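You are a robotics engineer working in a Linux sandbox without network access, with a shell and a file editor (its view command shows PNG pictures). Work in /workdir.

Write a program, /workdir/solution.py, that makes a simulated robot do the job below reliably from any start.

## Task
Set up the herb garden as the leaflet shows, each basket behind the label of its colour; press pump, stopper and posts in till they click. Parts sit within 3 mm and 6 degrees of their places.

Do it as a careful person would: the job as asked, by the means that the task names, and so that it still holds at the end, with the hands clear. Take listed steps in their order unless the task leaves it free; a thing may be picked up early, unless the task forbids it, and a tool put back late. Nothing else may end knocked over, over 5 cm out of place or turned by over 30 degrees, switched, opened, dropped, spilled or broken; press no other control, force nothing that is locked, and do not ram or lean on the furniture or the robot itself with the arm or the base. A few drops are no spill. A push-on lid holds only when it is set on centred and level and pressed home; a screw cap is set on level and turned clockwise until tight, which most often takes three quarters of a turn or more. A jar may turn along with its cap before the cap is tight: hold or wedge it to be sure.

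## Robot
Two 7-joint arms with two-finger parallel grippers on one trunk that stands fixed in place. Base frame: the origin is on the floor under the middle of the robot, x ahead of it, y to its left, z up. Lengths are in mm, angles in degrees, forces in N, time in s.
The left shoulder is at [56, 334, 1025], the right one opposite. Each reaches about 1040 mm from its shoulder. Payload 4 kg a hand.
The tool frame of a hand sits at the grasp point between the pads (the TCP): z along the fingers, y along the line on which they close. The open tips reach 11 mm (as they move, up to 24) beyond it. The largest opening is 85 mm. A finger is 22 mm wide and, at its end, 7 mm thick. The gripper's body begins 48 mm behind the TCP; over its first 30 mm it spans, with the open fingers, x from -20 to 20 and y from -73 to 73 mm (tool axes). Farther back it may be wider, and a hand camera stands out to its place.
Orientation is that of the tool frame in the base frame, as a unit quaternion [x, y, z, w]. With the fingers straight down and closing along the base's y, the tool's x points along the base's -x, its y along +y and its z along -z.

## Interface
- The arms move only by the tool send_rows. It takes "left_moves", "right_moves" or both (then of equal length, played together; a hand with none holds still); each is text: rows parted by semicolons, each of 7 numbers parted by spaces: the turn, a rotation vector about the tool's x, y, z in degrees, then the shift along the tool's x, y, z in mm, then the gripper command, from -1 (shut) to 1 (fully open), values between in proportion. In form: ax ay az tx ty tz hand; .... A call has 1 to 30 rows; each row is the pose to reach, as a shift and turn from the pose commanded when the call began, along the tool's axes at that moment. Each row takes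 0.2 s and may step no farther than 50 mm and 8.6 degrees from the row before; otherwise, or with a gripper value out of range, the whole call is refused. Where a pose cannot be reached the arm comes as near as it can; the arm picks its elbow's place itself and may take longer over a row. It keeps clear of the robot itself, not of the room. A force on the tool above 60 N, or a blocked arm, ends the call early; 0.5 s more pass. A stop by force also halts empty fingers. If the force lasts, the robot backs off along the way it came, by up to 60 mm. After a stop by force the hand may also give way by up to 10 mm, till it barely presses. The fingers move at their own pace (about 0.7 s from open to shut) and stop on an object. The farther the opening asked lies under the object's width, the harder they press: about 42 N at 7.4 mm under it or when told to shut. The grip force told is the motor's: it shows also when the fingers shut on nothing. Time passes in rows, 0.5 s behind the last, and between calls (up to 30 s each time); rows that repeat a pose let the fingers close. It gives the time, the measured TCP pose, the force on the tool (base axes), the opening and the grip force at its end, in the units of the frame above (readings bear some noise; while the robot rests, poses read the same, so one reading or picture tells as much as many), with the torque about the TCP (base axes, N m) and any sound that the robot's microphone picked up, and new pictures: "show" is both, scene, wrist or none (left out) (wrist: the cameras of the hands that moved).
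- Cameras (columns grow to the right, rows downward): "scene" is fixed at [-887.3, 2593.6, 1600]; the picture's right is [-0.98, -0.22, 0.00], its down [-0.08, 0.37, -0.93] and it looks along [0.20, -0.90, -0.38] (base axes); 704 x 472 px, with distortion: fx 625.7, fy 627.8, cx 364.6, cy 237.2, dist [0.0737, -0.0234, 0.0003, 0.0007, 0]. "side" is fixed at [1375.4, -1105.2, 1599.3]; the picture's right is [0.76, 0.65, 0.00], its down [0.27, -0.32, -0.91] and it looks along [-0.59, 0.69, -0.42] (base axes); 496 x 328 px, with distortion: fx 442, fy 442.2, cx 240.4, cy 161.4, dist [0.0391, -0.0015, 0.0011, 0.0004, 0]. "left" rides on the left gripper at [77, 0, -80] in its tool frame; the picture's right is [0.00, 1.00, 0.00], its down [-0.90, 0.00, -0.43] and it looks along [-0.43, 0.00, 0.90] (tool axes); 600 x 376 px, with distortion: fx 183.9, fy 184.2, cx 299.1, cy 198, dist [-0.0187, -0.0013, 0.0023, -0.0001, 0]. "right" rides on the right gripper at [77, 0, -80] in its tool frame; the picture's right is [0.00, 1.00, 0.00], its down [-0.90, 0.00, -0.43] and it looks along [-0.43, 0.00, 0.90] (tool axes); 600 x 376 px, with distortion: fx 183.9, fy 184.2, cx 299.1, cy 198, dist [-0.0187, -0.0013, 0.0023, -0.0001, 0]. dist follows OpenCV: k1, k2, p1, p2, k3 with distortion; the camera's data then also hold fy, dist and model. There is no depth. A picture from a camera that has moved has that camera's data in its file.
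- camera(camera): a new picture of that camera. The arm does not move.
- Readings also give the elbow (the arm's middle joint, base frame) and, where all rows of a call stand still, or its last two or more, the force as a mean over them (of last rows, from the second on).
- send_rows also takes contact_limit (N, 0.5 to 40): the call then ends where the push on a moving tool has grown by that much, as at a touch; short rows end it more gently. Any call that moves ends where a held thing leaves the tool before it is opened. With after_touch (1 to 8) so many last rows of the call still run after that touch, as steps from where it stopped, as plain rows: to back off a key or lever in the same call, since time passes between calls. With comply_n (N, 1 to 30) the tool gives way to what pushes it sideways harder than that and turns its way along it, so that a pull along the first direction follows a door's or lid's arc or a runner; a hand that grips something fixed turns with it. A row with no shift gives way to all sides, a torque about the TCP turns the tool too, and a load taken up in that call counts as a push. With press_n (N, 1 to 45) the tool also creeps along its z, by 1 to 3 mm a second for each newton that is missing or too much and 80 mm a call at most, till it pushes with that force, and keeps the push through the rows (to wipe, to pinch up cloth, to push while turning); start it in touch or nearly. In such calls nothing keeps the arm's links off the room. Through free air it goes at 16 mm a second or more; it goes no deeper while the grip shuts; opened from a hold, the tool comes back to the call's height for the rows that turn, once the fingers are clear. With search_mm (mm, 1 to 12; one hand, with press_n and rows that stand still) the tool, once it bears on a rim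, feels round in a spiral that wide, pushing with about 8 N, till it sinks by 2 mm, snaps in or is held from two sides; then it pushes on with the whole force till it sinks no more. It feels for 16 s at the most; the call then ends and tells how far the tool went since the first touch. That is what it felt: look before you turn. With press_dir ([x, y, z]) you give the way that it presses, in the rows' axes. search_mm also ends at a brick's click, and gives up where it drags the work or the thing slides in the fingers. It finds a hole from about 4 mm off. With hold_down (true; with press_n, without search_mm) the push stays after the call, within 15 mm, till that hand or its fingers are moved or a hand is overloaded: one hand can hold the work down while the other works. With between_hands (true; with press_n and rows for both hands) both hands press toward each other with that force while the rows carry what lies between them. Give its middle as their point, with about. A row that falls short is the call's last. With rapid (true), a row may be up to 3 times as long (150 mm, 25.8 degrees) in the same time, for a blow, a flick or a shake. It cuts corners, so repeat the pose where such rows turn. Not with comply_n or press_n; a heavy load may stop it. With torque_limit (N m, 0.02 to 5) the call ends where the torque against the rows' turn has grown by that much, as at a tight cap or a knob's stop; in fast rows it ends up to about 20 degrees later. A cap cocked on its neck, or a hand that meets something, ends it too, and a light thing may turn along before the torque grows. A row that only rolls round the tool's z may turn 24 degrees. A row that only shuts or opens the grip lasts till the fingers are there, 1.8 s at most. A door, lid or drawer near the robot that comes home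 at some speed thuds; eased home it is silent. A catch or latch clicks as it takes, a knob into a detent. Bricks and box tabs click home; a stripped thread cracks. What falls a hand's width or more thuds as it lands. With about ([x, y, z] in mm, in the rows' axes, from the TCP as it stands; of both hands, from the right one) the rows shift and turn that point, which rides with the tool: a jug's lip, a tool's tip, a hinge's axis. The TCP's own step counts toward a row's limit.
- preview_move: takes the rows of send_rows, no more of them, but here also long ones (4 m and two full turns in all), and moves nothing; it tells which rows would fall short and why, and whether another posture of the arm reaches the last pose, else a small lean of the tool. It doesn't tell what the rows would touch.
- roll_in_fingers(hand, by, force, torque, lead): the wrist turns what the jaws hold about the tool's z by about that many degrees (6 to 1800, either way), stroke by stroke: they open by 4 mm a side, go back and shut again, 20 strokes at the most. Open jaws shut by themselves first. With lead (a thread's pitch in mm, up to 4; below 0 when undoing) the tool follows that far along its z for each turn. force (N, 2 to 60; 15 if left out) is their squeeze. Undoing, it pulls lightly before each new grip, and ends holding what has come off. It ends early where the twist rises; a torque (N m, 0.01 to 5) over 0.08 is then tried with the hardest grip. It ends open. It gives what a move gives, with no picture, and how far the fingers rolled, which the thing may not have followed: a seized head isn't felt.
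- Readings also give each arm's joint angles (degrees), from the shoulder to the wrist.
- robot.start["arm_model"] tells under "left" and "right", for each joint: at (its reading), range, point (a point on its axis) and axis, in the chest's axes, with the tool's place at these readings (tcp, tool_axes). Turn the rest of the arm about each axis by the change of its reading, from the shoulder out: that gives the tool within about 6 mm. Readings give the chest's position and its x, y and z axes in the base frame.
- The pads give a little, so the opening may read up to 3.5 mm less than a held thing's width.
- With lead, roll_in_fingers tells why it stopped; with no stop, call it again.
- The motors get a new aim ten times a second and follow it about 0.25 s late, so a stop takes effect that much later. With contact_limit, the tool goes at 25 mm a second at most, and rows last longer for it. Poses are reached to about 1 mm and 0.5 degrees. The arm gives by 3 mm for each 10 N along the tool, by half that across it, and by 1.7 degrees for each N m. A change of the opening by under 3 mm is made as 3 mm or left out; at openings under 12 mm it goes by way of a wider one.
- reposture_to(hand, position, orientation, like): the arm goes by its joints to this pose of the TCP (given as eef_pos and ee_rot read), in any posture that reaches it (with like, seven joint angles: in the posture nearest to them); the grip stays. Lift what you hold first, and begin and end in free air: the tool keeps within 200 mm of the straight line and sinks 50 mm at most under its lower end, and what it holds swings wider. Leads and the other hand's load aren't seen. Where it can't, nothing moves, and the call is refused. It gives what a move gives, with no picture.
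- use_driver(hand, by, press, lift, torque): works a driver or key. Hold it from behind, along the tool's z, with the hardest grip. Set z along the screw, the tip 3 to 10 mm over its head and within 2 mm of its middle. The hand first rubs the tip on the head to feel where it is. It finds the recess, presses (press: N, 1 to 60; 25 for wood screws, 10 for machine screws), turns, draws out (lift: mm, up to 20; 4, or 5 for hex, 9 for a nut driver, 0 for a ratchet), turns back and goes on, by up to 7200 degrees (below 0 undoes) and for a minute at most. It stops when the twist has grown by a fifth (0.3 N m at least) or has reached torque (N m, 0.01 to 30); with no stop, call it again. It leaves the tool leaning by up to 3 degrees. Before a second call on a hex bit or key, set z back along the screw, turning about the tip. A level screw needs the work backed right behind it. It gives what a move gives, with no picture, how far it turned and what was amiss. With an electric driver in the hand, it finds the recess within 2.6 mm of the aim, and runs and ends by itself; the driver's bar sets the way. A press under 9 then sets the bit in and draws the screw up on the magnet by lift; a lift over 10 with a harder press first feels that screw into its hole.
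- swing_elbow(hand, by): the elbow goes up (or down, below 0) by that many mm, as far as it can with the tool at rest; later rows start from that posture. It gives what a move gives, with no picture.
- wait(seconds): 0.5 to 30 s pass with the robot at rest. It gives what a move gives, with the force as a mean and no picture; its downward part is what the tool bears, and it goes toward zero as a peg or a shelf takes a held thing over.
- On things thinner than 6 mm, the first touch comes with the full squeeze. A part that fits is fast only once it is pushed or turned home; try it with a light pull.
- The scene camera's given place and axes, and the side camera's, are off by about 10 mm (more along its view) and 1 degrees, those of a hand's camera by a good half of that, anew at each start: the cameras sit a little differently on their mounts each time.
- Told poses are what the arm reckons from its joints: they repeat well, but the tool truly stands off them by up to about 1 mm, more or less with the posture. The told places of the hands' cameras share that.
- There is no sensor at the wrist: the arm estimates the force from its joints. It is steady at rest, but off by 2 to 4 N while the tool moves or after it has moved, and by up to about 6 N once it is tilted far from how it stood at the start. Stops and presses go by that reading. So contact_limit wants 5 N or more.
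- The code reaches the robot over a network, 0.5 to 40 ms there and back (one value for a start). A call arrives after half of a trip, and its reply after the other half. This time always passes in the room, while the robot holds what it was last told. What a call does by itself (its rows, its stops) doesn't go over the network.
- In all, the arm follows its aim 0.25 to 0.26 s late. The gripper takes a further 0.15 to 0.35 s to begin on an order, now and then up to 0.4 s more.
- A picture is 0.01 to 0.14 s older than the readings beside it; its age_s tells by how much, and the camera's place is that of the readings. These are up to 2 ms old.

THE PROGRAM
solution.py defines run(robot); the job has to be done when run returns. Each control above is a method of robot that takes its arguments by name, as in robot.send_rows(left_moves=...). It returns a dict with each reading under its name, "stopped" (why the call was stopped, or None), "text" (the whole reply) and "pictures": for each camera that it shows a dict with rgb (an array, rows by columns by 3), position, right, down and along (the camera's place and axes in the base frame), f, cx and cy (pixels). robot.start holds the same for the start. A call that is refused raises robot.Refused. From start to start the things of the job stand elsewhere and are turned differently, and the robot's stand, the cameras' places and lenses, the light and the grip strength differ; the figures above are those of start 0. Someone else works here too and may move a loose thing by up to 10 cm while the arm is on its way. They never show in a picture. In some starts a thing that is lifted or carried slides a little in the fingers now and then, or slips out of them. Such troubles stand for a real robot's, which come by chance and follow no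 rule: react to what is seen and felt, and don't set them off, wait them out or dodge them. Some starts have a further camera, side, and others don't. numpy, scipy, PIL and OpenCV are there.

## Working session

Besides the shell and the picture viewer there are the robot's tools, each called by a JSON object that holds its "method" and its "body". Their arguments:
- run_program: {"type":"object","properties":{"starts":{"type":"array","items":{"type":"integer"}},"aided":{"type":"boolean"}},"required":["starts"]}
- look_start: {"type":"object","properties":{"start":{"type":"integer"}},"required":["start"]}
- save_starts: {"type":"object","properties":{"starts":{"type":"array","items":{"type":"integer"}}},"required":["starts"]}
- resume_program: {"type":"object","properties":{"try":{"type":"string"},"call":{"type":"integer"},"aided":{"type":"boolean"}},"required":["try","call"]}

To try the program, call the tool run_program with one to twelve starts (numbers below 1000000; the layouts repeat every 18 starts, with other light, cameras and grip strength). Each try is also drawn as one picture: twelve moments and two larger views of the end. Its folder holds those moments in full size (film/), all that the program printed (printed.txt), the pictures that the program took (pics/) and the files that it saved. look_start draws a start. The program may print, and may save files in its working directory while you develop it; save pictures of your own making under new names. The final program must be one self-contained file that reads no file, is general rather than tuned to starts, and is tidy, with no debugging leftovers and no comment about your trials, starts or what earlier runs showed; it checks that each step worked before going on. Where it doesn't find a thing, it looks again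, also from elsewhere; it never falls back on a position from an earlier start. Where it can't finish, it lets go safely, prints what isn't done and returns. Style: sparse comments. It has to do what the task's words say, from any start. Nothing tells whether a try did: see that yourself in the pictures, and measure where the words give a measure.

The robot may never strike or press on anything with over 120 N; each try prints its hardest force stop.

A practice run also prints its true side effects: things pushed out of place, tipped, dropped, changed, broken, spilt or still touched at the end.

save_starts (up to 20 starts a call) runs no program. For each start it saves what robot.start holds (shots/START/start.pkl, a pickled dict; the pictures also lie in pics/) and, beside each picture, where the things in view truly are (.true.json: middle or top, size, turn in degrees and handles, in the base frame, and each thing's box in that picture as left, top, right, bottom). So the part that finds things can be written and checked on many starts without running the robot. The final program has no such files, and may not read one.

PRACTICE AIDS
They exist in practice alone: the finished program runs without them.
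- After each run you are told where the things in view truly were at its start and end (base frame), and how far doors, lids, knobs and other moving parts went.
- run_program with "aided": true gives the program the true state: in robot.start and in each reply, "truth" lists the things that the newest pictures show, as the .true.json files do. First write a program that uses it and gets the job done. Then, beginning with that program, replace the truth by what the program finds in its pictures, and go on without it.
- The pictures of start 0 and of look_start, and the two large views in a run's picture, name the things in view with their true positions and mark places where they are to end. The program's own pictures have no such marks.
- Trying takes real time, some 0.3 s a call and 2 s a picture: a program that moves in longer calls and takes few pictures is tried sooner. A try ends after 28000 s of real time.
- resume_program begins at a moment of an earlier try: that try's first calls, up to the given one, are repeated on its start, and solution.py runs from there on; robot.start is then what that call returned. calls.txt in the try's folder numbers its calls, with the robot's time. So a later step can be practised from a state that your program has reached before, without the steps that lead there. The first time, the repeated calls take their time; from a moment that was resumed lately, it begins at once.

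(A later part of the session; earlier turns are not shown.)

```bash
cd /workdir && cat dev/src/40_view.py dev/src/45_calibrate.py dev/src/50_fit.py
```

```text
# ---------------------------------------------------------------- pictures

BOARD_RGB = vec(220, 200, 158)


def above(value, limit, soft):
    return np.clip(0.5 + (value - limit) / (2 * soft), 0, 1)


# By log lightness, log red / green and log blue / green, in a picture balanced on the board.
COLOUR_RULES = {
    "green": lambda l, r, b: above(-r, 0.15, 0.12) * above(-b, 0.3, 0.15),
    "purple": lambda l, r, b: above(r, 0.18, 0.1) * above(b, 0.2, 0.15),
    "blue": lambda l, r, b: above(-r, 0.16, 0.1) * above(b, 0.12, 0.1),
    "yellow": lambda l, r, b: above(-b, 0.7, 0.15) * above(r, -0.05, 0.1),
    "gold": lambda l, r, b: above(-b, 0.77, 0.14) * above(r, 0.15, 0.1),
    "brown": lambda l, r, b: above(-l, -4.7, 0.2) * above(r, 0.22, 0.08) * above(2 * r + b, 0.22, 0.1) * above(-b, 0.05, 0.1),
    "black": lambda l, r, b: above(-l, -4.75, 0.25) * above(-np.abs(r), -0.24 - 0.15 * (l < 3.6), 0.08) * above(b, -0.45, 0.15),
    "grey": lambda l, r, b: above(-l, -5.1, 0.15) * above(-np.abs(r), -0.15, 0.07) * above(-np.abs(b), -0.2, 0.08),
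    "white": lambda l, r, b: above(l, 4.85, 0.2) * above(b + 0.3 * np.maximum(5.3 - l, 0), -0.12, 0.06) * above(-np.abs(r), -0.2, 0.08),
    "clear": lambda l, r, b: above(l, 4.85, 0.2) * above(-np.abs(b - 0.04), -0.2, 0.06) * above(-np.abs(r + 0.075), -0.13, 0.04),
}


def sample(image, pixels):
    """Bilinear values of an image at pixels of any shape (..., 2)."""
    count = pixels.size // 2
    flat = np.zeros((count // 512 + 1, 512, 2), np.float32)
    flat.reshape(-1, 2)[:count] = pixels.reshape(-1, 2)
    values = cv2.remap(image, flat, None, cv2.INTER_LINEAR, borderMode=cv2.BORDER_REPLICATE)
    return values.reshape(-1, *image.shape[2:])[:count].reshape(pixels.shape[:-1] + image.shape[2:])


class View:
    """One picture of a hand's camera."""

    def __init__(self, picture, hand, opening):
        self.hand, self.opening = hand, opening
        self.rgb = np.asarray(picture["rgb"])[..., :3]
        self.focal = vec(picture["f"], picture.get("fy", picture["f"]))
        self.middle = vec(picture["cx"], picture["cy"])
        self.lens = np.resize(np.asarray(picture.get("dist", [0]), float), 5)
        axes = np.column_stack([picture["right"], picture["down"], picture["along"]])
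        self.camera = pose(picture["position"], Rotation.from_matrix(axes).as_matrix())
        self.tool = self.camera @ inverse(CAMERA_MOUNT)
        self.smooth = cv2.GaussianBlur(self.rgb.astype(np.float32), (0, 0), 0.6)
        self.links = finger_links(opening)
        self.gain, self.blind, self.masks, self.likenesses = np.ones(3), False, {}, {}

    def mount(self, error):
        """Sets the camera off its nominal mount by a shift and a turn along the tool's axes."""
        self.camera = self.tool @ pose(CAMERA_MOUNT[:3, 3] + error[:3], turn(error[3:6]) @ CAMERA_MOUNT[:3, :3])

    @property
    def eye(self):
        return self.camera[:3, 3]

    def project(self, P):
        q = to_local(self.camera, P)
        depth = np.maximum(q[..., 2], 1e-3)
        a, b = np.clip(q[..., 0] / depth, -2.6, 2.6), np.clip(q[..., 1] / depth, -2, 2)
        k1, k2, p1, p2, _ = self.lens
        r = a * a + b * b
        k = 1 + k1 * r + k2 * r * r
        flat = np.stack([a * k + 2 * p1 * a * b + p2 * (r + 2 * a * a),
                         b * k + p1 * (r + 2 * b * b) + 2 * p2 * a * b], -1)
        return flat * self.focal + self.middle

    def directions(self, pixels):
        """Rays through pixels, in the camera's axes."""
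        K = vec([self.focal[0], 0, self.middle[0]], [0, self.focal[1], self.middle[1]], Z)
        flat = cv2.undistortPoints(np.vstack([pixels, (0, 0)]).astype(float)[:, None], K, self.lens)[:-1, 0]
        return np.column_stack([flat, np.ones(len(flat))])

    def framed(self, pixels, border=2):
        return ((pixels >= border) & (pixels <= vec(*self.rgb.shape[1::-1]) - 1 - border)).all(-1)

    def behind_fingers(self, P, grow=1.0):
        eye = to_local(self.tool, self.eye)
        way = to_local(self.tool, P) - eye
        hidden = np.zeros(P.shape[:-1], bool)
        for frame, box in self.links:
            t0, t1 = box.span(to_local(frame, eye), way @ frame[:3, :3], grow)
            hidden |= (t0 < t1) & (t0 < 1) & (t1 > 0)
        return hidden

    def sees(self, P, others=()):
        seen = self.framed(self.project(P)) & (not self.blind)
        if seen.any():
            Q = P[seen]
            hidden = self.behind_fingers(Q)
            way = unit(Q - self.eye)
            for part in others:
                near = norm(np.cross(way, part.centre - self.eye)) < part.shape.radius + 3
                if near.any():
                    hidden[near] |= part.hides(self.eye, Q[near])
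            seen[seen] = ~hidden
        return seen

    def outline(self, T, solids):
        """The mask of the pixels that these solids cover."""
        mask = np.zeros(self.rgb.shape[:2], np.uint8)
        for solid in solids:
            corners = to_world(T, solid.hull())
            points = corners[:, None] + np.linspace(0, 1, 5)[:, None, None, None] * (corners - corners[:, None])
            points = points[to_local(self.camera, points)[..., 2] > 5]
            if len(points) > 2:
                cv2.fillConvexPoly(mask, cv2.convexHull(np.round(self.project(points)).astype(np.int32)), 1)
        return cv2.dilate(mask, np.ones((3, 3))) > 0

    def fingers(self):
        return np.any([self.outline(self.tool @ frame, [box]) for frame, box in self.links], axis=0)

    def ranges(self, part):
        """The flat indices of the pixels that show a part, and its distance in each."""
        key = part.kind, part.T.tobytes()
        if key not in self.masks:
            solids = part.shape.solids[part.kind == "board":]
            rows, columns = np.nonzero(self.outline(part.T, solids))
            rays = unit(self.directions(np.column_stack([columns, rows]))) @ self.camera[:3, :3].T
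            far = Shape(solids, part.shape.holes).hits(to_local(part.T, self.eye), rays @ part.T[:3, :3], 1.5)[0]
            self.masks[key] = (rows * self.rgb.shape[1] + columns)[np.isfinite(far)], far[np.isfinite(far)]
        return self.masks[key]

    @staticmethod
    def features(rgb):
        q = np.log(rgb + 10)
        return q.mean(-1), q[..., 0] - q[..., 1], q[..., 2] - q[..., 1]

    def balanced(self):
        """The picture in the usual light. A clipped colour that may be the board's is taken for that."""
        rgb = self.smooth * np.float32(self.gain)
        level = rgb[..., 2:] / np.float32(BOARD_RGB[2])
        clipped = (self.smooth > 250) & (self.smooth[..., 2:] < 246) & (level < 1.25)
        return np.maximum(rgb, clipped * level * np.float32(BOARD_RGB))

    def likeness(self, colour):
        """For each pixel, from 0 to 1, how well it matches the colour."""
        if colour not in COLOUR_RULES:
            return np.ones((1, 1), np.float32)
        if colour not in self.likenesses:
            self.likenesses = dict(list(self.likenesses.items())[-1:])
            self.likenesses[colour] = np.float32(COLOUR_RULES[colour](*self.features(self.balanced())))
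        return self.likenesses[colour]


def board_colours(views):
    P = vec(*itertools.product(range(540, 800, 13), range(-290, 300, 20), [BOARD_Z]))
    return np.vstack([sample(view.smooth, view.project(P[view.sees(P)])) for view in views])


def washed_out(views):
    return np.mean(board_colours(views).min(1) > 245) > 0.6


def board_gain(views):
    """The factors that give the board its usual colour in these pictures."""
    rgb = board_colours(views)
    _, red, blue = View.features(rgb)
    rgb = rgb[(np.abs(red - 0.12) < 0.2) & (np.abs(blue + 0.3) < 0.24)]
    unclipped = rgb[rgb.max(1) < 248]
    if len(unclipped) < 50:
        return np.ones(3)
    lit, unclipped = (some[some[:, 2] >= np.percentile(some[:, 2], 25)] for some in (rgb, unclipped))
    return BOARD_RGB / np.median(unclipped / unclipped[:, 2:], axis=0) / np.median(lit[:, 2])


# ---------------------------------------------------------------- finding how a camera sits on its mount

# Outline of an open finger in the tool's frame, from point to point with the finger on the right.
FINGER_OUTLINE = vec([(9.87, -49.34, 8.3), (9.87, -43.83, 8.08)],
                     [(7.9, -42.6, 10.5), (-6.9, -42.6, 10.5)],
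                     [(-11.04, -42.6, 4), (-11.04, -42.6, -24)],
                     [(6.53, -56.22, -33), (6.53, -56.07, -15.1)],
                     [(11.32, -71.47, -62.4), (11.32, -73.26, -48.5)],
                     [(6.56, -70.02, -34.5), (6.56, -63.69, -32.3)],
                     [(9.55, -12.56, -48.62), (9.55, -6.51, -48.77)])


def matched_rays(views):
    """For each pair of pictures, the rays of the spots that show in both."""
    sift = cv2.SIFT_create(contrastThreshold=0.015, enable_precise_upscale=True)
    spots = []
    for view in views:
        mask = 1 - cv2.dilate(view.outline(view.tool, [Box(22, 85, -85, 20)]).astype(np.uint8), np.ones((15, 15)))
        keys, looks = sift.detectAndCompute(cv2.cvtColor(view.rgb, cv2.COLOR_RGB2GRAY), mask)
        small = [key.size < 12 for key in keys]
        if sum(small) > 8:
            spots.append((view, view.directions([key.pt for key in keys])[small], unit(np.sqrt(looks[small]))))
    pairs = []
    for (a, rays_a, looks_a), (b, rays_b, looks_b) in itertools.combinations(spots, 2):
        gap = 1 - looks_a @ looks_b.T
        best, (first, second) = gap.argmin(1), np.sort(gap)[:, :2].T
        sure = (first < 0.64 * second) & (gap.argmin(0)[best] == np.arange(len(best)))
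        pairs.append((a, b, rays_a[sure], rays_b[best[sure]]))
    return pairs


def finger_spots(view, image, reach):
    """Points of the fingers' outline, the pixels where the image shows them, and the normals there."""
    lines = np.vstack([FINGER_OUTLINE, FINGER_OUTLINE[:, ::-1] * (1, -1, 1)])
    P = to_world(view.tool, lines[:, :1] + spread(0, 1, 0.125)[:, None] * (lines[:, 1:] - lines[:, :1]))
    pixel = view.project(P)
    normal = unit(np.gradient(pixel, axis=1))[..., ::-1] * (1, -1)
    offsets = np.arange(-reach - 3, reach + 3.1, 0.125)
    across = sample(image, pixel[:, :, None] + offsets[:, None] * normal[:, :, None])
    rise = 8 * ndimage.gaussian_filter1d(across, 5, order=1)[..., 24:-24]
    found = (rise.max(-1) > 5) & view.framed(pixel)
    return P[found], (pixel + offsets[24:-24][rise.argmax(-1), None] * normal)[found], normal[found]


def mount_error(views):
    """The shift and turn of the camera that make the room agree between its pictures and put the fingers right."""
    pairs = matched_rays(views)
    red = np.mean([view.smooth[..., 0] for view in views], axis=0)

    def misfit(error, fingers):
        for view in views:
            view.mount(error)
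        misses = [error / (40, 40, 40, 3, 3, 3, 1)]
        for a, b, rays_a, rays_b in pairs:
            Ra, Rb = a.camera[:3, :3], b.camera[:3, :3]
            line_b = np.cross(b.eye - a.eye, rays_a @ Ra.T) @ Rb
            line_a = np.cross(b.eye - a.eye, rays_b @ Rb.T) @ Ra
            misses.append(a.focal[0] * (line_b * rays_b).sum(1) / np.hypot(norm(line_a[:, :2]), norm(line_b[:, :2])))
        if fingers:
            P, pixel, normal = fingers
            misses.append(((views[0].project(P) - pixel) * normal).sum(1) + error[6])
        return np.concatenate(misses)

    error = np.zeros(7)
    for scale, reach in ((3, 0), (1, 0), (0.3, 0), (1, 6), (0.3, 2)):
        views[0].mount(error)
        fingers = reach and finger_spots(views[0], red, reach)
        error = least_squares(misfit, error, loss="cauchy", f_scale=scale, args=(fingers,), xtol=1e-4).x
    return error[:6]


# ---------------------------------------------------------------- fitting a part to pictures

def own_edges(shape, eye, step):
    """The edges seen from eye: points, tangents, the outside's side (+1, -1 or 0) and the solid."""
    lines = [s.edges(eye, step) for s in shape.solids + shape.holes + shape.marks]
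    P, tangent = np.vstack([p for p, _ in lines]), np.vstack([t for _, t in lines])
    way = P - eye
    seen = (shape.hits(eye, way, -0.3)[0] > 1) & (np.abs(angle(way, tangent) - 90) < 78)
    P, tangent, way = P[seen], tangent[seen], way[seen]
    across = unit(np.cross(way, tangent))
    (t_left, left), (t_right, right) = (shape.hits(eye, way + 0.5 * side * across) for side in (1, -1))
    side = np.isinf(t_left).astype(int) - np.isinf(t_right)
    seen, solid = np.isfinite(np.minimum(t_left, t_right)), np.where(t_left < t_right, left, right)
    flat = norm(across[:, :2]) if isinstance(shape.solids[0], Cone) else np.abs(across[:, :2]).sum(1)
    P -= ((solid == 0) * side * shape.rounding * (flat + np.abs(across[:, 2]) - 1))[:, None] * across
    return P[seen], tangent[seen], side[seen], solid[seen]


class Edges:
    """A part's expected edges in some pictures, and the steps of colour found across them."""

    def __init__(self, part, views, others, reach):
        offsets = np.arange(-reach - 2, reach + 2.1, 0.5)
        rows = [self.in_view(part, view, others, offsets) for view in views]
        self.slope, self.offset, self.strength, outer, colour = (np.concatenate(column) for column in zip(*rows))
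        share = np.bincount(colour, minlength=1) / max(len(colour), 1)
        self.weight = np.where(outer, 1, 0.4) * np.clip(0.3 / share[colour], 1, 4)

    @staticmethod
    def in_view(part, view, others, offsets):
        shape, T = part.shape, part.T
        step = max(2.2 * norm(part.centre - view.eye) / view.focal[0], shape.radius / 30)
        P, tangent, side, solid = own_edges(shape, to_local(T, view.eye), step)
        P, tangent = to_world(T, P), tangent @ T[:3, :3].T
        keep = view.sees(P, others) & ((side != 0) | (part.kind != "dome"))
        P, tangent, side, solid = P[keep], tangent[keep], side[keep], solid[keep]
        pixel = view.project(P)
        jacobian = np.stack([view.project(P + 0.1 * axis) - pixel for axis in (X, Y, Z)], -1) / 0.1
        along = unit(np.einsum("nij,nj->ni", jacobian, tangent))
        normal = along[:, ::-1] * [-1, 1] * np.where(side == 0, 1, side)[:, None]
        line = pixel[:, None] + offsets[:, None] * normal[:, None]
        rgb = sum(sample(view.smooth, line + k * along[:, None]) for k in (-0.8, 0, 0.8)) / 3
        change = norm(rgb[:, 4:-2] - rgb[:, 2:-4])
        before, peak, after = change[:, :-2], change[:, 1:-1], change[:, 2:]
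        is_peak = (peak > before) & (peak >= after)
        offset = offsets[4:-4] + 0.25 * (before - after) / np.minimum(before - 2 * peak + after, -1e-6) * is_peak
        match = np.zeros(line.shape[:2])
        for i, colour in enumerate(part.colours):
            match[solid == i] = sample(view.likeness(colour), line[solid == i])
        inner, outer = match[:, :-8], match[:, 8:]
        gate = np.where(side[:, None] == 0, np.maximum(inner, outer), inner)
        faint = 2 + 0.04 * rgb[:, 4:-4].mean(-1)
        strength = is_peak * peak ** 2 / (peak ** 2 + faint ** 2) * (0.15 + 0.85 * gate)
        strength *= np.sqrt(peak / np.maximum(peak.max(1, keepdims=True, initial=0), 1e-6))
        push = np.einsum("ni,nij->nj", normal, jacobian)
        slope = np.hstack([push, np.radians(np.cross(P - part.centre, push))])
        return slope, offset, strength, side != 0, np.array([part.colours.index(c) for c in part.colours])[solid]

    def agreement(self, move=np.zeros(6), width=0.7):
        miss = self.offset - (self.slope @ move)[:, None]
        return self.strength * np.exp(-0.5 * (miss / width) ** 2), miss


def moved(part, move):
    """The part's pose after a shift and a turn about its middle."""
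    R = turn(move[3:])
    return pose(part.centre + move[:3] + R @ (part.T[:3, 3] - part.centre), R @ part.T[:3, :3])


def freedom(shift=(0, 0, 0), tilt=(0, 0, 0), R=np.eye(3)):
    """Columns: the shifts and turns along R's axes by which a pose is in doubt."""
    return np.kron(np.eye(2), R) * np.r_[shift, tilt]


def refine(part, views, others, doubt, widths=(2.5, 1.3, 0.7)):
    """The part, moved so that its edges lie on those in the pictures, and how well they do."""
    total = np.zeros(doubt.shape[1])
    for width in widths:
        edges = Edges(part, views, others, int(2 * width + 2))
        slope, step = edges.slope @ doubt, np.zeros(len(total))
        for _ in range(6):
            weight, miss = edges.agreement(doubt @ step, width)
            weight /= (weight.sum(1, keepdims=True) + 0.15) * 3 * width ** 2
            stiffness = (slope.T * weight.sum(1)) @ slope + np.eye(len(step))
            step += np.linalg.solve(stiffness, slope.T @ (weight * miss).sum(1) - total - step)
        total += step
        part = part.at(moved(part, doubt @ step))
    best = edges.agreement(doubt @ step)[0].max(1, initial=0)
    part.count = len(best)
    part.score = np.average(np.r_[best, 0], weights=np.r_[edges.weight, 2])
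    part.spread = np.sqrt(np.diag(doubt @ np.linalg.inv(stiffness) @ doubt.T))
    return part
```

```bash
cd /workdir && cat dev/src/55_find.py dev/src/60_plan.py
```

```text
# ---------------------------------------------------------------- finding a part

WORK_SPACE = vec((470, -640, TABLE_Z - 4), (920, 640, 876))
LOOK_ALIKE = [{"white", "clear"}, {"white", "grey"}, {"grey", "black"}, {"yellow", "gold"}]
# The ways that a part may rest, as turns about its own x and y.
ATTITUDES = {
    "tank": [(0, 0)],
    "deck": [(0, 0), (0, 165)],
    "bar": [(0, 0), (0, 22), (0, 90), (0, 180)],
    "pump": [(0, 0), (0, 90), (90, 0)],
    "stopper": [(0, 0), (0, 60), (0, 120), (0, 180)],
    "basket": [(0, 0), (0, 30), (0, 75), (0, 180)],
    "plug": [(0, 0), (0, 25), (0, 86), (0, 180)],
    "dome": [(0, 0), (0, 25), (0, 90), (0, 180)],
    "post": [(0, 0), (0, 90)],
}


class Volume:
    """A box of space, cut into cells on which the pictures vote by colour."""

    CELL = 4.0

    def __init__(self, views, low, high):
        self.axes = [np.arange(a, b, self.CELL, dtype=np.float32) for a, b in zip(low, high)]
        self.views, self.low = views, vec(*low)
        self.pixels = np.zeros((len(views), *map(len, self.axes)), np.int32)
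        for view, pixels in zip(views, self.pixels):
            for x, index in zip(self.axes[0], pixels):
                pixel = np.round(view.project(np.stack(np.broadcast_arrays(x, *np.ix_(*self.axes[1:])), -1)))
                index[:] = (pixel[..., 1] * view.rgb.shape[1] + pixel[..., 0]) * view.framed(pixel, 1)

    def votes(self, colour, known):
        """For each cell, the share of the pictures that show the colour there."""
        yes, count = np.zeros((2, *self.pixels.shape[1:]), np.float32)
        for view, index in zip(self.views, self.pixels):
            free = np.where(view.fingers, 0, 9999).astype(np.float32).ravel()
            free[0] = 0
            for part in known:
                pixels, distance = view.ranges(part)
                alike = any(c == colour or {c, colour} in LOOK_ALIKE for c in part.colours)
                free[pixels] = 0 if alike else np.minimum(free[pixels], distance)
            seen = sum(np.ix_(*[(axis - np.float32(at)) ** 2 for axis, at in zip(self.axes, view.eye)])) < (free ** 2).take(index)
            yes += seen * view.likeness(colour).take(index)
            count += seen
        return yes / (count + 0.15 * len(self.views))

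    def guesses(self, part, known, places):
        """Poses of the part that fit the votes: at the best few places, several ways to rest."""
        shape, votes = part.shape, self.votes(part.key_colour, known)
        stride = 2 if part.kind in ("tank", "deck", "bar") else 1
        coarse = votes[::stride, ::stride, ::stride]
        around = ndimage.uniform_filter(coarse, (25, 25, 1) if stride > 1 else (17, 17, 1))
        best = np.argsort(around - coarse, axis=None)[:12000 if stride > 1 else 3000]
        cells = np.column_stack(np.unravel_index(best, coarse.shape)) * stride
        margin = int((2 * shape.radius + 10) / self.CELL)
        votes = np.pad((255 * votes).astype(np.uint8), margin, "edge")
        steps = np.array(votes.strides) // votes.itemsize
        start, anchors = ((cells + margin) @ steps)[:, None], self.low + cells * self.CELL
        starts, scores = [], []
        for tilt in ATTITUDES[part.kind]:
            inside, outside, anchor = template(part.kind, tilt)
            for yaw in yaws(part.kind, tilt):
                R = turn(yaw * Z) @ turn((*tilt, 0))
                within, without = (votes.take(start + np.round((P - anchor) @ R.T / self.CELL).astype(int) @ steps).mean(1)
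                                   for P in (inside, outside))
                foot = anchors[:, 2] + ((shape.hull - anchor) @ R[2]).min()
                sunk = np.abs(foot - BOARD_Z) if part.kind == "tank" else TABLE_Z - foot
                scores.append(np.float32((within - without) / 255 - 0.02 * np.maximum(sunk - 3, 0)))
                starts.append((tilt, yaw, pose(-R @ anchor, R)))
        scores, found = np.array(scores), []
        first, apart = scores.max(), 45 if part.kind in ("pump", "post") else 90
        for _ in range(places):
            top = scores.max()
            if top < max(0.5 * first, 0.04):
                break
            near = np.flatnonzero(norm(anchors - anchors[scores.max(0).argmax()]) < np.clip(shape.radius, 22, 40))
            taken = []
            for i in np.argsort(-scores[:, near].max(1)):
                tilt, yaw, T = starts[i]
                j = near[scores[i, near].argmax()]
                if scores[i, j] > 0.65 * top and all(t != tilt or abs((y - yaw + 180) % 360 - 180) >= apart for t, y in taken):
                    taken.append((tilt, yaw))
                    found.append(grounded(shape, shifted(T, anchors[j]), known))
            scores[:, near] = -1
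        return found


def yaws(kind, tilt):
    if kind == "tank":
        return range(-40, 41, 4)
    if kind in ROUND and tilt[1] % 180 == 0:
        return [0]
    symmetric = kind in ("pump", "bar") and tilt[1] % 180 == tilt[0] == 0
    return range(0, 180 if symmetric else 360, {"deck": 6, "bar": 5, "post": 6}.get(kind, 15))


@functools.cache
def template(kind, tilt):
    """Points just inside and just outside the sides of the part's key colour, and a point well within."""
    part = Part(kind, "green")
    body = Shape([s for s, c in zip(part.shape.solids, part.colours) if c == part.key_colour][:1 if kind == "deck" else 3])
    P = body.centre + (body.size + 14) * np.random.default_rng(0).uniform(-0.5, 0.5, (20000, 3))
    anchor = {"tank": vec(25, 118, 61), "deck": vec(8, 34, 9)}.get(kind, body.centre)
    if kind == "tank":
        P[:, 2] = anchor[2]
    distance = body.distance(P)
    normal = unit(np.stack([body.distance(P + 0.01 * axis) - distance for axis in (X, Y, Z)], -1))
    facing = normal @ turn((*tilt, 0)).T
    shell = (distance > 3) & (distance < 7) & (np.abs(facing[:, 2]) < 0.5)
    picks = np.concatenate([np.flatnonzero(shell & (facing @ side > 0.7))[:24] for side in (X, Y, -X, -Y)])
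    return (P - (distance + 3)[:, None] * normal)[picks], P[picks], anchor


def grounded(shape, T, known):
    """The pose set down on the board or the table, if it is near that."""
    P = to_world(T, shape.skin)
    over = np.all([other.distance(P * (1, 1, 0) + (BOARD_Z - 6) * Z) < 0 for other in known if other.kind == "board"], axis=0)
    height = (P[:, 2] - np.where(over, BOARD_Z, TABLE_Z)).min()
    return shifted(T, -height * (abs(height) < 14) * Z)


def support_gap(part, known):
    """How far the part floats over what could bear it; below 0 where it sinks in."""
    P = to_world(part.T, part.shape.skin)
    rooms = [P[:, 2].min() - TABLE_Z]
    for other in known:
        if norm(other.centre - part.centre) < other.shape.radius + part.shape.radius:
            Q = to_world(other.T, other.shape.skin)
            rooms += [other.shape.carved_distance(to_local(other.T, P)).min(), part.shape.carved_distance(to_local(part.T, Q)).min()]
    return min(rooms)


def merit(fit, known, slack=2.5):
    gap = 0 if fit.kind == "tank" else support_gap(fit, known)
    return (fit.score - 0.2 - 0.04 * max(gap - slack, 2 * (-gap - slack), 0)) * np.sqrt(fit.count)


def outlet_seen(fit, views):
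    """From 0 to 1, how well the pictures show a pump's outlet where the fit has it."""
    P = to_world(fit.T, np.outer((29, 32, 35), Z))
    return np.mean([sample(view.likeness("blue"), view.project(P)) for view in views]) if fit.kind == "pump" else 0


def levelled(fit, views, known):
    """The fit set flat on one of its faces, where the pictures bear that out."""
    up = fit.T[2, :3]
    flat = np.round(up) * (Z if fit.kind in ROUND else 1)
    if flat.any() and angle(up, flat) < 12:
        start = fit.at(moved(fit, np.r_[0, 0, 0, rotvec_of(swing(fit.T[:3, :3] @ flat, Z))]))
        level = refine(start, views, known, freedom((3, 3, 3), (0, 0, 3)), (1.3, 0.7))
        if level.score > 0.93 * fit.score or fit.kind == "tank":
            return level
    return fit


def find(part, volume, known, places=3, guesses=()):
    """The pose of the part that suits the pictures best, as a fit; None if nothing has its colour."""
    def nearest(T):
        return sorted(volume.views, key=lambda view: norm(view.eye - T[:3, 3]))[:9]

    def rank(fit, slack):
        familiar = part.T is not None and misplacement(fit, part.T) < 5
        return merit(fit, known, slack) + 8 * outlet_seen(fit, nearest(fit.T)) + familiar

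    doubt, stride = freedom((6, 6, 6), (10, 10, 10)), 1 + (len(volume.views) > 5)
    rough = [refine(part.at(T), nearest(T)[::stride], known, doubt, (4, 2.5, 1.5)) for T in [*guesses, *volume.guesses(part, known, places)]]
    rough.sort(key=lambda fit: -rank(fit, 4))
    distinct = [fit for i, fit in enumerate(rough) if all(misplacement(fit, other.T) > 3 for other in rough[:i])]
    fits = [levelled(refine(fit, volume.views, known, doubt), volume.views, known) for fit in distinct[:4]]
    return max(fits, key=lambda fit: rank(fit, 2.5), default=None)


# ---------------------------------------------------------------- choosing grasps and ways

SHOULDERS = {"left": vec(56, 334, 1025), "right": vec(56, -334, 1025)}
UPPER_ARM, FOREARM, HAND_LENGTH, REACH = 421, 314, 310, 728
BACK_LINE = 845
LEAST_PLAY = 9
# Where a part may be held: the line of closing, a point between the pads, the width there and a cost.
HOLDS = {
    "pump": [(axis, (0, 0, z), width, z / 2 - 8) for axis, width in ((Y, 40), (X, 25.4)) for z in (16, 19.5)],
    "deck": [(side * Y, (30, 0, 23), 50, 0) for side in (1, -1)] + [(side * X, (30, 0, 23), 10, 0) for side in (1, -1)],
    "stopper": [(Y, (0, 0, 18), 14, 0), (Y, (0, 0, 7.5), 28, 8)],
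    "basket": [(Y, (0, 0, 46), 36.8, 0), (Y, (0, 0, 37.5), 45, 8)],
    "plug": [(Y, (0, 0, 42), 23.5, 0), (Y, (0, 0, 30), 23, 3)],
    "dome": [(Y, (0, 0, 13), 44.6, 0)],
    "post": [(Y, (0, 0, 104), 15, 0), (Y, (0, 0, 75), 15, 2)],
    "bar": [(X, (0, y, z), 44, abs(y) / 8 + z - 10) for y, z in ((0, 10), (0, 13), (-25, 10), (25, 10))]
    + [(Z, (x, 0, 8), 16, 3) for x in (-12, 12)],
}
# How far the pads' tips reach past that point, and how far their middle lies beside it.
BITES = [(11, 0), (7.5, 0), (4.5, 0)] + [(a, side * b) for a, b in ((7, 4), (5, 5), (3.3, 6.5)) for side in (1, -1)]
# The plug is let go this far over its seat, where the fingers are still clear of the basket.
DROP = {"plug": 9}

# The tilts at which a part can be let go. From a slant of 30 degrees, dome and stopper fall upright.
RESTING_TILTS = {"pump": (0, 90), "dome": (0, 30), "basket": (0, 73), "plug": (0, 85.6), "post": (90,),
                 "stopper": (0, 30, 117), "bar": (0, 90, -90), "deck": (0,)}

Leg = collections.namedtuple("Leg", "cost hand width pick target last")


@functools.cache
def grasps(kind):
    """The tool poses in a part's frame at which it can be held, with their widths and costs."""
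    shape, found = SHAPES[kind], []
    pad = vec(*itertools.product(np.linspace(-12.2, 12.2, 13), [60], np.linspace(-37, 1.2, 19)))
    for (axis, point, nominal, cost), pitch, (past, beside) in itertools.product(HOLDS[kind], range(0, 360, 10), BITES):
        z = turn(axis * pitch) @ (X if axis[2] else Z)
        R = np.column_stack([np.cross(axis, z), axis, z])
        tips = point + R @ (beside, 0, past)
        width = 2 * (60 - Shape(shape.solids).hits(to_world(pose(tips, R), pad), -axis)[0].min())
        G = pose(tips - z * tip_reach(nominal), R)
        if abs(width - nominal) < 1.5:
            hand = np.vstack([hand_points(round(nominal) + play)[PAD_POINTS:] for play in (0, LEAST_PLAY)])
            if (shape.distance(to_world(G, hand[:, :3])) > hand[:, 3]).all():
                found.append((G, width, cost + 10 / past + 6 / (11 - abs(beside))))
    return tuple(np.array(column) for column in zip(*found))


def gaps(tools, points, obstacles, back=BACK_LINE):
    """For each tool pose, the room left to the table, to the things at its back and to each obstacle."""
    if len(tools) * len(points) > 200000:
        return np.hstack([gaps(some, points, obstacles, back) for some in np.array_split(tools, 2)])
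    tools, points = np.float32(tools), np.float32(points)
    P, size = points[:, :3] @ tools[:, :3, :3].transpose(0, 2, 1) + tools[:, None, :3, 3], points[:, 3]
    low = P[..., 2] - size
    behind = back + 0.5 * np.maximum(P[..., 2] - BOARD_Z - 30, 0) - P[..., 0] - size
    rooms = [low.min(1) - TABLE_Z, behind.min(1)]
    for part in obstacles:
        corners = to_world(part.T, part.shape.hull)
        n, m = np.nonzero(low < corners[:, 2].max() + 25)
        Q, margin = P[n, m], size[m, None] + 25
        near = ((Q > corners.min(0) - margin) & (Q < corners.max(0) + margin)).all(1)
        rooms.append(np.full(len(tools), 25.0))
        np.minimum.at(rooms[-1], n[near], part.distance(Q[near]) - size[m[near]])
    return np.minimum(rooms, 25)


def wrist_of(hand, tools):
    return tools[..., :3, 3] - HAND_LENGTH * tools[..., :3, 2] - SHOULDERS[hand]


def twist_of(hand, tools):
    """The turn of the tool about its z, from where the camera is on the side away from the shoulder; and that heading."""
    wrist = wrist_of(hand, tools)
    heading = np.degrees(np.arctan2(wrist[..., 1], wrist[..., 0]))
    twist = np.degrees(np.arctan2(tools[..., 1, 0] + tools[..., 0, 1], tools[..., 0, 0] - tools[..., 1, 1]))
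    return (twist - heading + 180) % 360 - 180, heading


def strain(hand, tools, lift, slack=0):
    """A cost for the arm's posture at each tool pose; infinite out of its reach."""
    wrist, z = wrist_of(hand, tools), tools[..., :3, 2]
    span = norm(wrist)
    reach = np.maximum(span, norm(wrist + lift * Z))
    along = (UPPER_ARM ** 2 - FOREARM ** 2 + span ** 2) / (2 * span)
    up = unit(Z - unit(wrist) * unit(wrist)[..., 2:])
    elbow = unit(wrist) * along[..., None] + up * np.sqrt(np.maximum(UPPER_ARM ** 2 - along ** 2, 0))[..., None]
    tilt, twist = angle(z, -Z), np.abs(twist_of(hand, tools)[0])
    cost = (np.maximum(reach - 670, 0) / 35) ** 2 + (np.maximum(450 - span, 0) / 50) ** 2 + (tilt / 50) ** 2 + (twist / 80) ** 2
    able = (reach < REACH + 6 * slack) & (span > 300) & (wrist[..., 0] > 180) & (tilt < 103 + slack) & (twist < 166 + slack)
    return np.where(able & (angle(wrist - elbow, z) < 108), cost, np.inf)


def stances(kind, T, G, widths, obstacles, hands=HANDS, slack=0):
    """For each hand and grasp of a part at T, the least cost over the part's symmetries, and that tool pose."""
    tools = T @ symmetries(kind)[None] @ G[:, None]
    costs = np.array([strain(hand, tools, 35 if kind == "bar" else 60, slack) for hand in hands])
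    costs += 3 * np.maximum(-tools[..., 2, 0], 0)
    back = max(BACK_LINE, to_world(T, SHAPES[kind].hull)[:, 0].max() + 25)
    obstacles = [part for part in obstacles if norm(part.centre - T[:3, 3]) < part.shape.radius + 330]
    for width in np.unique(np.round(widths)):
        hand = np.vstack([hand_points(width)[:PAD_POINTS], hand_points(width + LEAST_PLAY)])
        for points in (hand[::9], hand):
            g, s = np.nonzero(np.isfinite(costs).any(0) & (np.round(widths) == width)[:, None])
            rooms = gaps(tools[g, s], points, obstacles, back)
            crowding = (5 / (np.maximum(rooms, 0) + 1.5) - 5 / 26.5).sum(0) * (points is hand)
            costs[:, g, s] += np.where(rooms.min(0) < -slack, np.inf, crowding)
    return costs.min(2), tools[np.arange(len(G)), costs.argmin(2)]


def resting_places(part, obstacles):
    """Free poses on the board in which the part can be set down to be taken anew."""
    board = next(other for other in obstacles if other.kind == "board")
    spots = to_world(board.T, vec(*itertools.product(range(-90, 31, 15), range(-330, 331, 15), [12])))
    room = np.min([other.distance(spots + 20 * Z) for other in obstacles if other is not board], axis=0)
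    room = np.minimum(room, np.min([s.distance(to_local(board.T, spots)) for s in board.shape.solids[1:]], axis=0))
    worth = np.minimum(room, 110) - 0.08 * np.abs(spots[:, 1]) - 0.3 * np.abs(spots[:, 0] - 630)
    best = worth.argmax()
    second = np.argmax(worth - 999 * (norm(spots - spots[best]) < 150))
    here = np.clip(to_local(board.T, part.centre), (-100, -380, 12), (70, 380, 12))
    places = []
    for spot, tilt in itertools.product((spots[best], spots[second], to_world(board.T, here))[:2 + (part.shape.radius > 100)],
                                        RESTING_TILTS[part.kind]):
        for yaw in range(0, 360, 30)[:12 if tilt or part.kind == "deck" else 1 if part.kind in ROUND else 6]:
            R = turn(yaw * Z) @ turn(tilt * Y)
            places.append(pose(spot - R @ part.shape.centre, R))
            places[-1][2, 3] = spot[2] - (part.shape.hull @ R[2]).min()
    if part.kind == "dome":
        # Upside down on a plug, it is high enough for the hand to turn it over.
        places += [other.T @ pose((other.shape.size + part.shape.size) * Z, turn(180 * X))
                   for other in obstacles if other.kind == "plug" and other.placed]
    rooms = gaps(np.array([shifted(T, 7 * Z) for T in places]), np.pad(part.shape.skin, ((0, 0), (0, 1))), obstacles).min(0)
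    return [T for T, room in zip(places, rooms) if room > 6]


def route(part, goal, obstacles, shun=(), direct=False, handicaps=(0, 0)):
    """The first leg of the cheapest way to bring a part to its goal (None: out of the way), by resting places if need be."""
    G, widths, quality = grasps(part.kind)
    poses = [part.T] if goal is None else [part.T, shifted(goal, (DROP.get(part.kind, 0) - 3 * (part.kind in CLICKING)) * Z)]
    costs, tools = map(list, zip(*[stances(part.kind, T, G, widths, obstacles) for T in poses]))
    for i, name in enumerate(HANDS):
        costs[0][i] += handicaps[i]
        for T in (T for shunned, T in shun if shunned == name):
            costs[0][i] += 5 * (np.abs(tools[0][i] - T) / (0.3, 0.3, 0.3, 25) < 1).all((1, 2))
    if not np.isfinite(costs[0]).any():
        return None
    if goal is None or (costs[0] + costs[1] + quality).min() > 26:
        if direct:
            return None
        for T in resting_places(part, obstacles):
            poses.append(T)
            costs.append(stances(part.kind, T, G, widths, obstacles)[0])
    costs = np.array(costs)
    legs = (costs[:, None] + costs[None] + quality).reshape(len(poses), len(poses), -1) + 6
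    remaining = np.full(len(poses), np.inf)
    remaining[slice(1, None) if goal is None else 1] = 0
    for _ in range(3):
        remaining[1:] = np.minimum(remaining, (legs.min(2) + remaining).min(1))[1:]
    total = legs[0] + remaining[:, None]
    if not np.isfinite(total.min()):
        return None
    place, hand, grasp = np.unravel_index(total.argmin(), costs.shape)
    return Leg(total.min(), HANDS[hand], widths[grasp], tools[0][hand, grasp], poses[place], goal is not None and place == 1)


def between(hand, stops, step=35, turn_step=6.5):
    """Tool poses along the stops, such that the wrist never winds through its rear."""
    marks = vec(*[np.r_[T[:3, 3], rotvec_of(swing(-Z, T[:3, 2])), sum(twist_of(hand, T))] for T in stops])
    poses = []
    for a, b in zip(marks, marks[1:]):
        count = int(max(norm(b[:3] - a[:3]) / step, (norm(b[3:6] - a[3:6]) + abs(b[6] - a[6])) / turn_step)) + 1
        poses += [pose(c[:3], turn(c[3:6]) @ orientation(c[6], 0)) for c in np.linspace(a, b, count + 1)[1:]]
    return poses


def way(hand, start, end, points, obstacles):
    """Stops from start to end: straight up, across at the least safe height, straight down."""
    def raised(T, height):
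        wrist = wrist_of(hand, T)
        most = np.sqrt(max((REACH + 2) ** 2 - norm(wrist[:2]) ** 2, 0)) - wrist[2]
        return shifted(T, max(min(height - T[2, 3], most), 0) * Z)

    options = []
    for height in [0, *np.arange(min(start[2, 3], end[2, 3]) + 20, 1100, 20)]:
        first, last = raised(start, height), raised(end, height)
        line = between(hand, [first, last], 10, 3)
        for back in (0, 70, 140)[:3 if len(line) > 8 else 1]:
            middle = [raised(shifted(line[len(line) * k // 4], -back * X), height) for k in (1, 3)] if height else []
            stops = [start, first, *middle, last, end]
            length = sum(norm(b[:3, 3] - a[:3, 3]) for a, b in zip(stops, stops[1:]))
            options.append((length + back, stops))
    best = None
    for length, stops in sorted(options, key=lambda option: option[0]):
        if best and length > best[0]:
            break
        tools = np.array(between(hand, stops[1:-1], 12, 4))
        room = gaps(tools, points, obstacles, max(BACK_LINE, start[0, 3], end[0, 3]) + 45).min()
        cost = length + 60 * max(18 - room, 0) + 60 * max(norm(wrist_of(hand, tools)).max() - REACH - 4, 0)
        if best is None or cost < best[0]:
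            best = cost, room, stops
    return best[2] if best[1] > 2 else None


def vantages(hand, part, obstacles, count):
    """Tool poses from which the camera sees the part from close by and from different sides."""
    wrist = part.centre - SHOULDERS[hand]
    heading = np.degrees(np.arctan2(wrist[1], wrist[0]))
    tools = []
    for tilt, bearing, aside, height in itertools.product((20, 35, 50), range(0, 360, 30), (50, 100, 150), (180, 230, 290)):
        R = orientation(heading, tilt)
        tools.append(pose(part.centre + turn(bearing * Z) @ (aside, 0, height) - R @ CAMERA_MOUNT[:3, 3], R))
    tools = np.array(tools)
    eyes = (tools @ CAMERA_MOUNT)[:, :3, 3]
    sight = np.einsum("nij,ni->nj", (tools @ CAMERA_MOUNT)[:, :3, :3], part.centre - eyes)
    right, down = sight[:, :2].T / sight[:, 2]
    cost = 0.4 * strain(hand, tools, 0) + norm(sight) / 60 + 8 * np.maximum(down, 0) + 4 * np.maximum(np.abs(right) - 0.7, 0)
    cost += 6 * np.maximum(-down - 0.6, 0) + 99 * (gaps(tools, hand_points(FULL_OPENING), [part, *obstacles]).min(0) < 20)
    P = to_world(part.T, part.shape.skin[::len(part.shape.skin) // 30 + 1])
    hidden = np.any([other.hides(eyes[:, None], P[None] + 2 * Z, 0) for other in obstacles], axis=0)
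    cost += 8 * hidden.mean(1)
    chosen = []
    for _ in range(count):
        chosen.append(cost.argmin())
        cost = cost + 0.25 * np.maximum(55 - angle(eyes - part.centre, eyes[chosen[-1]] - part.centre), 0)
    return tools[chosen]
```

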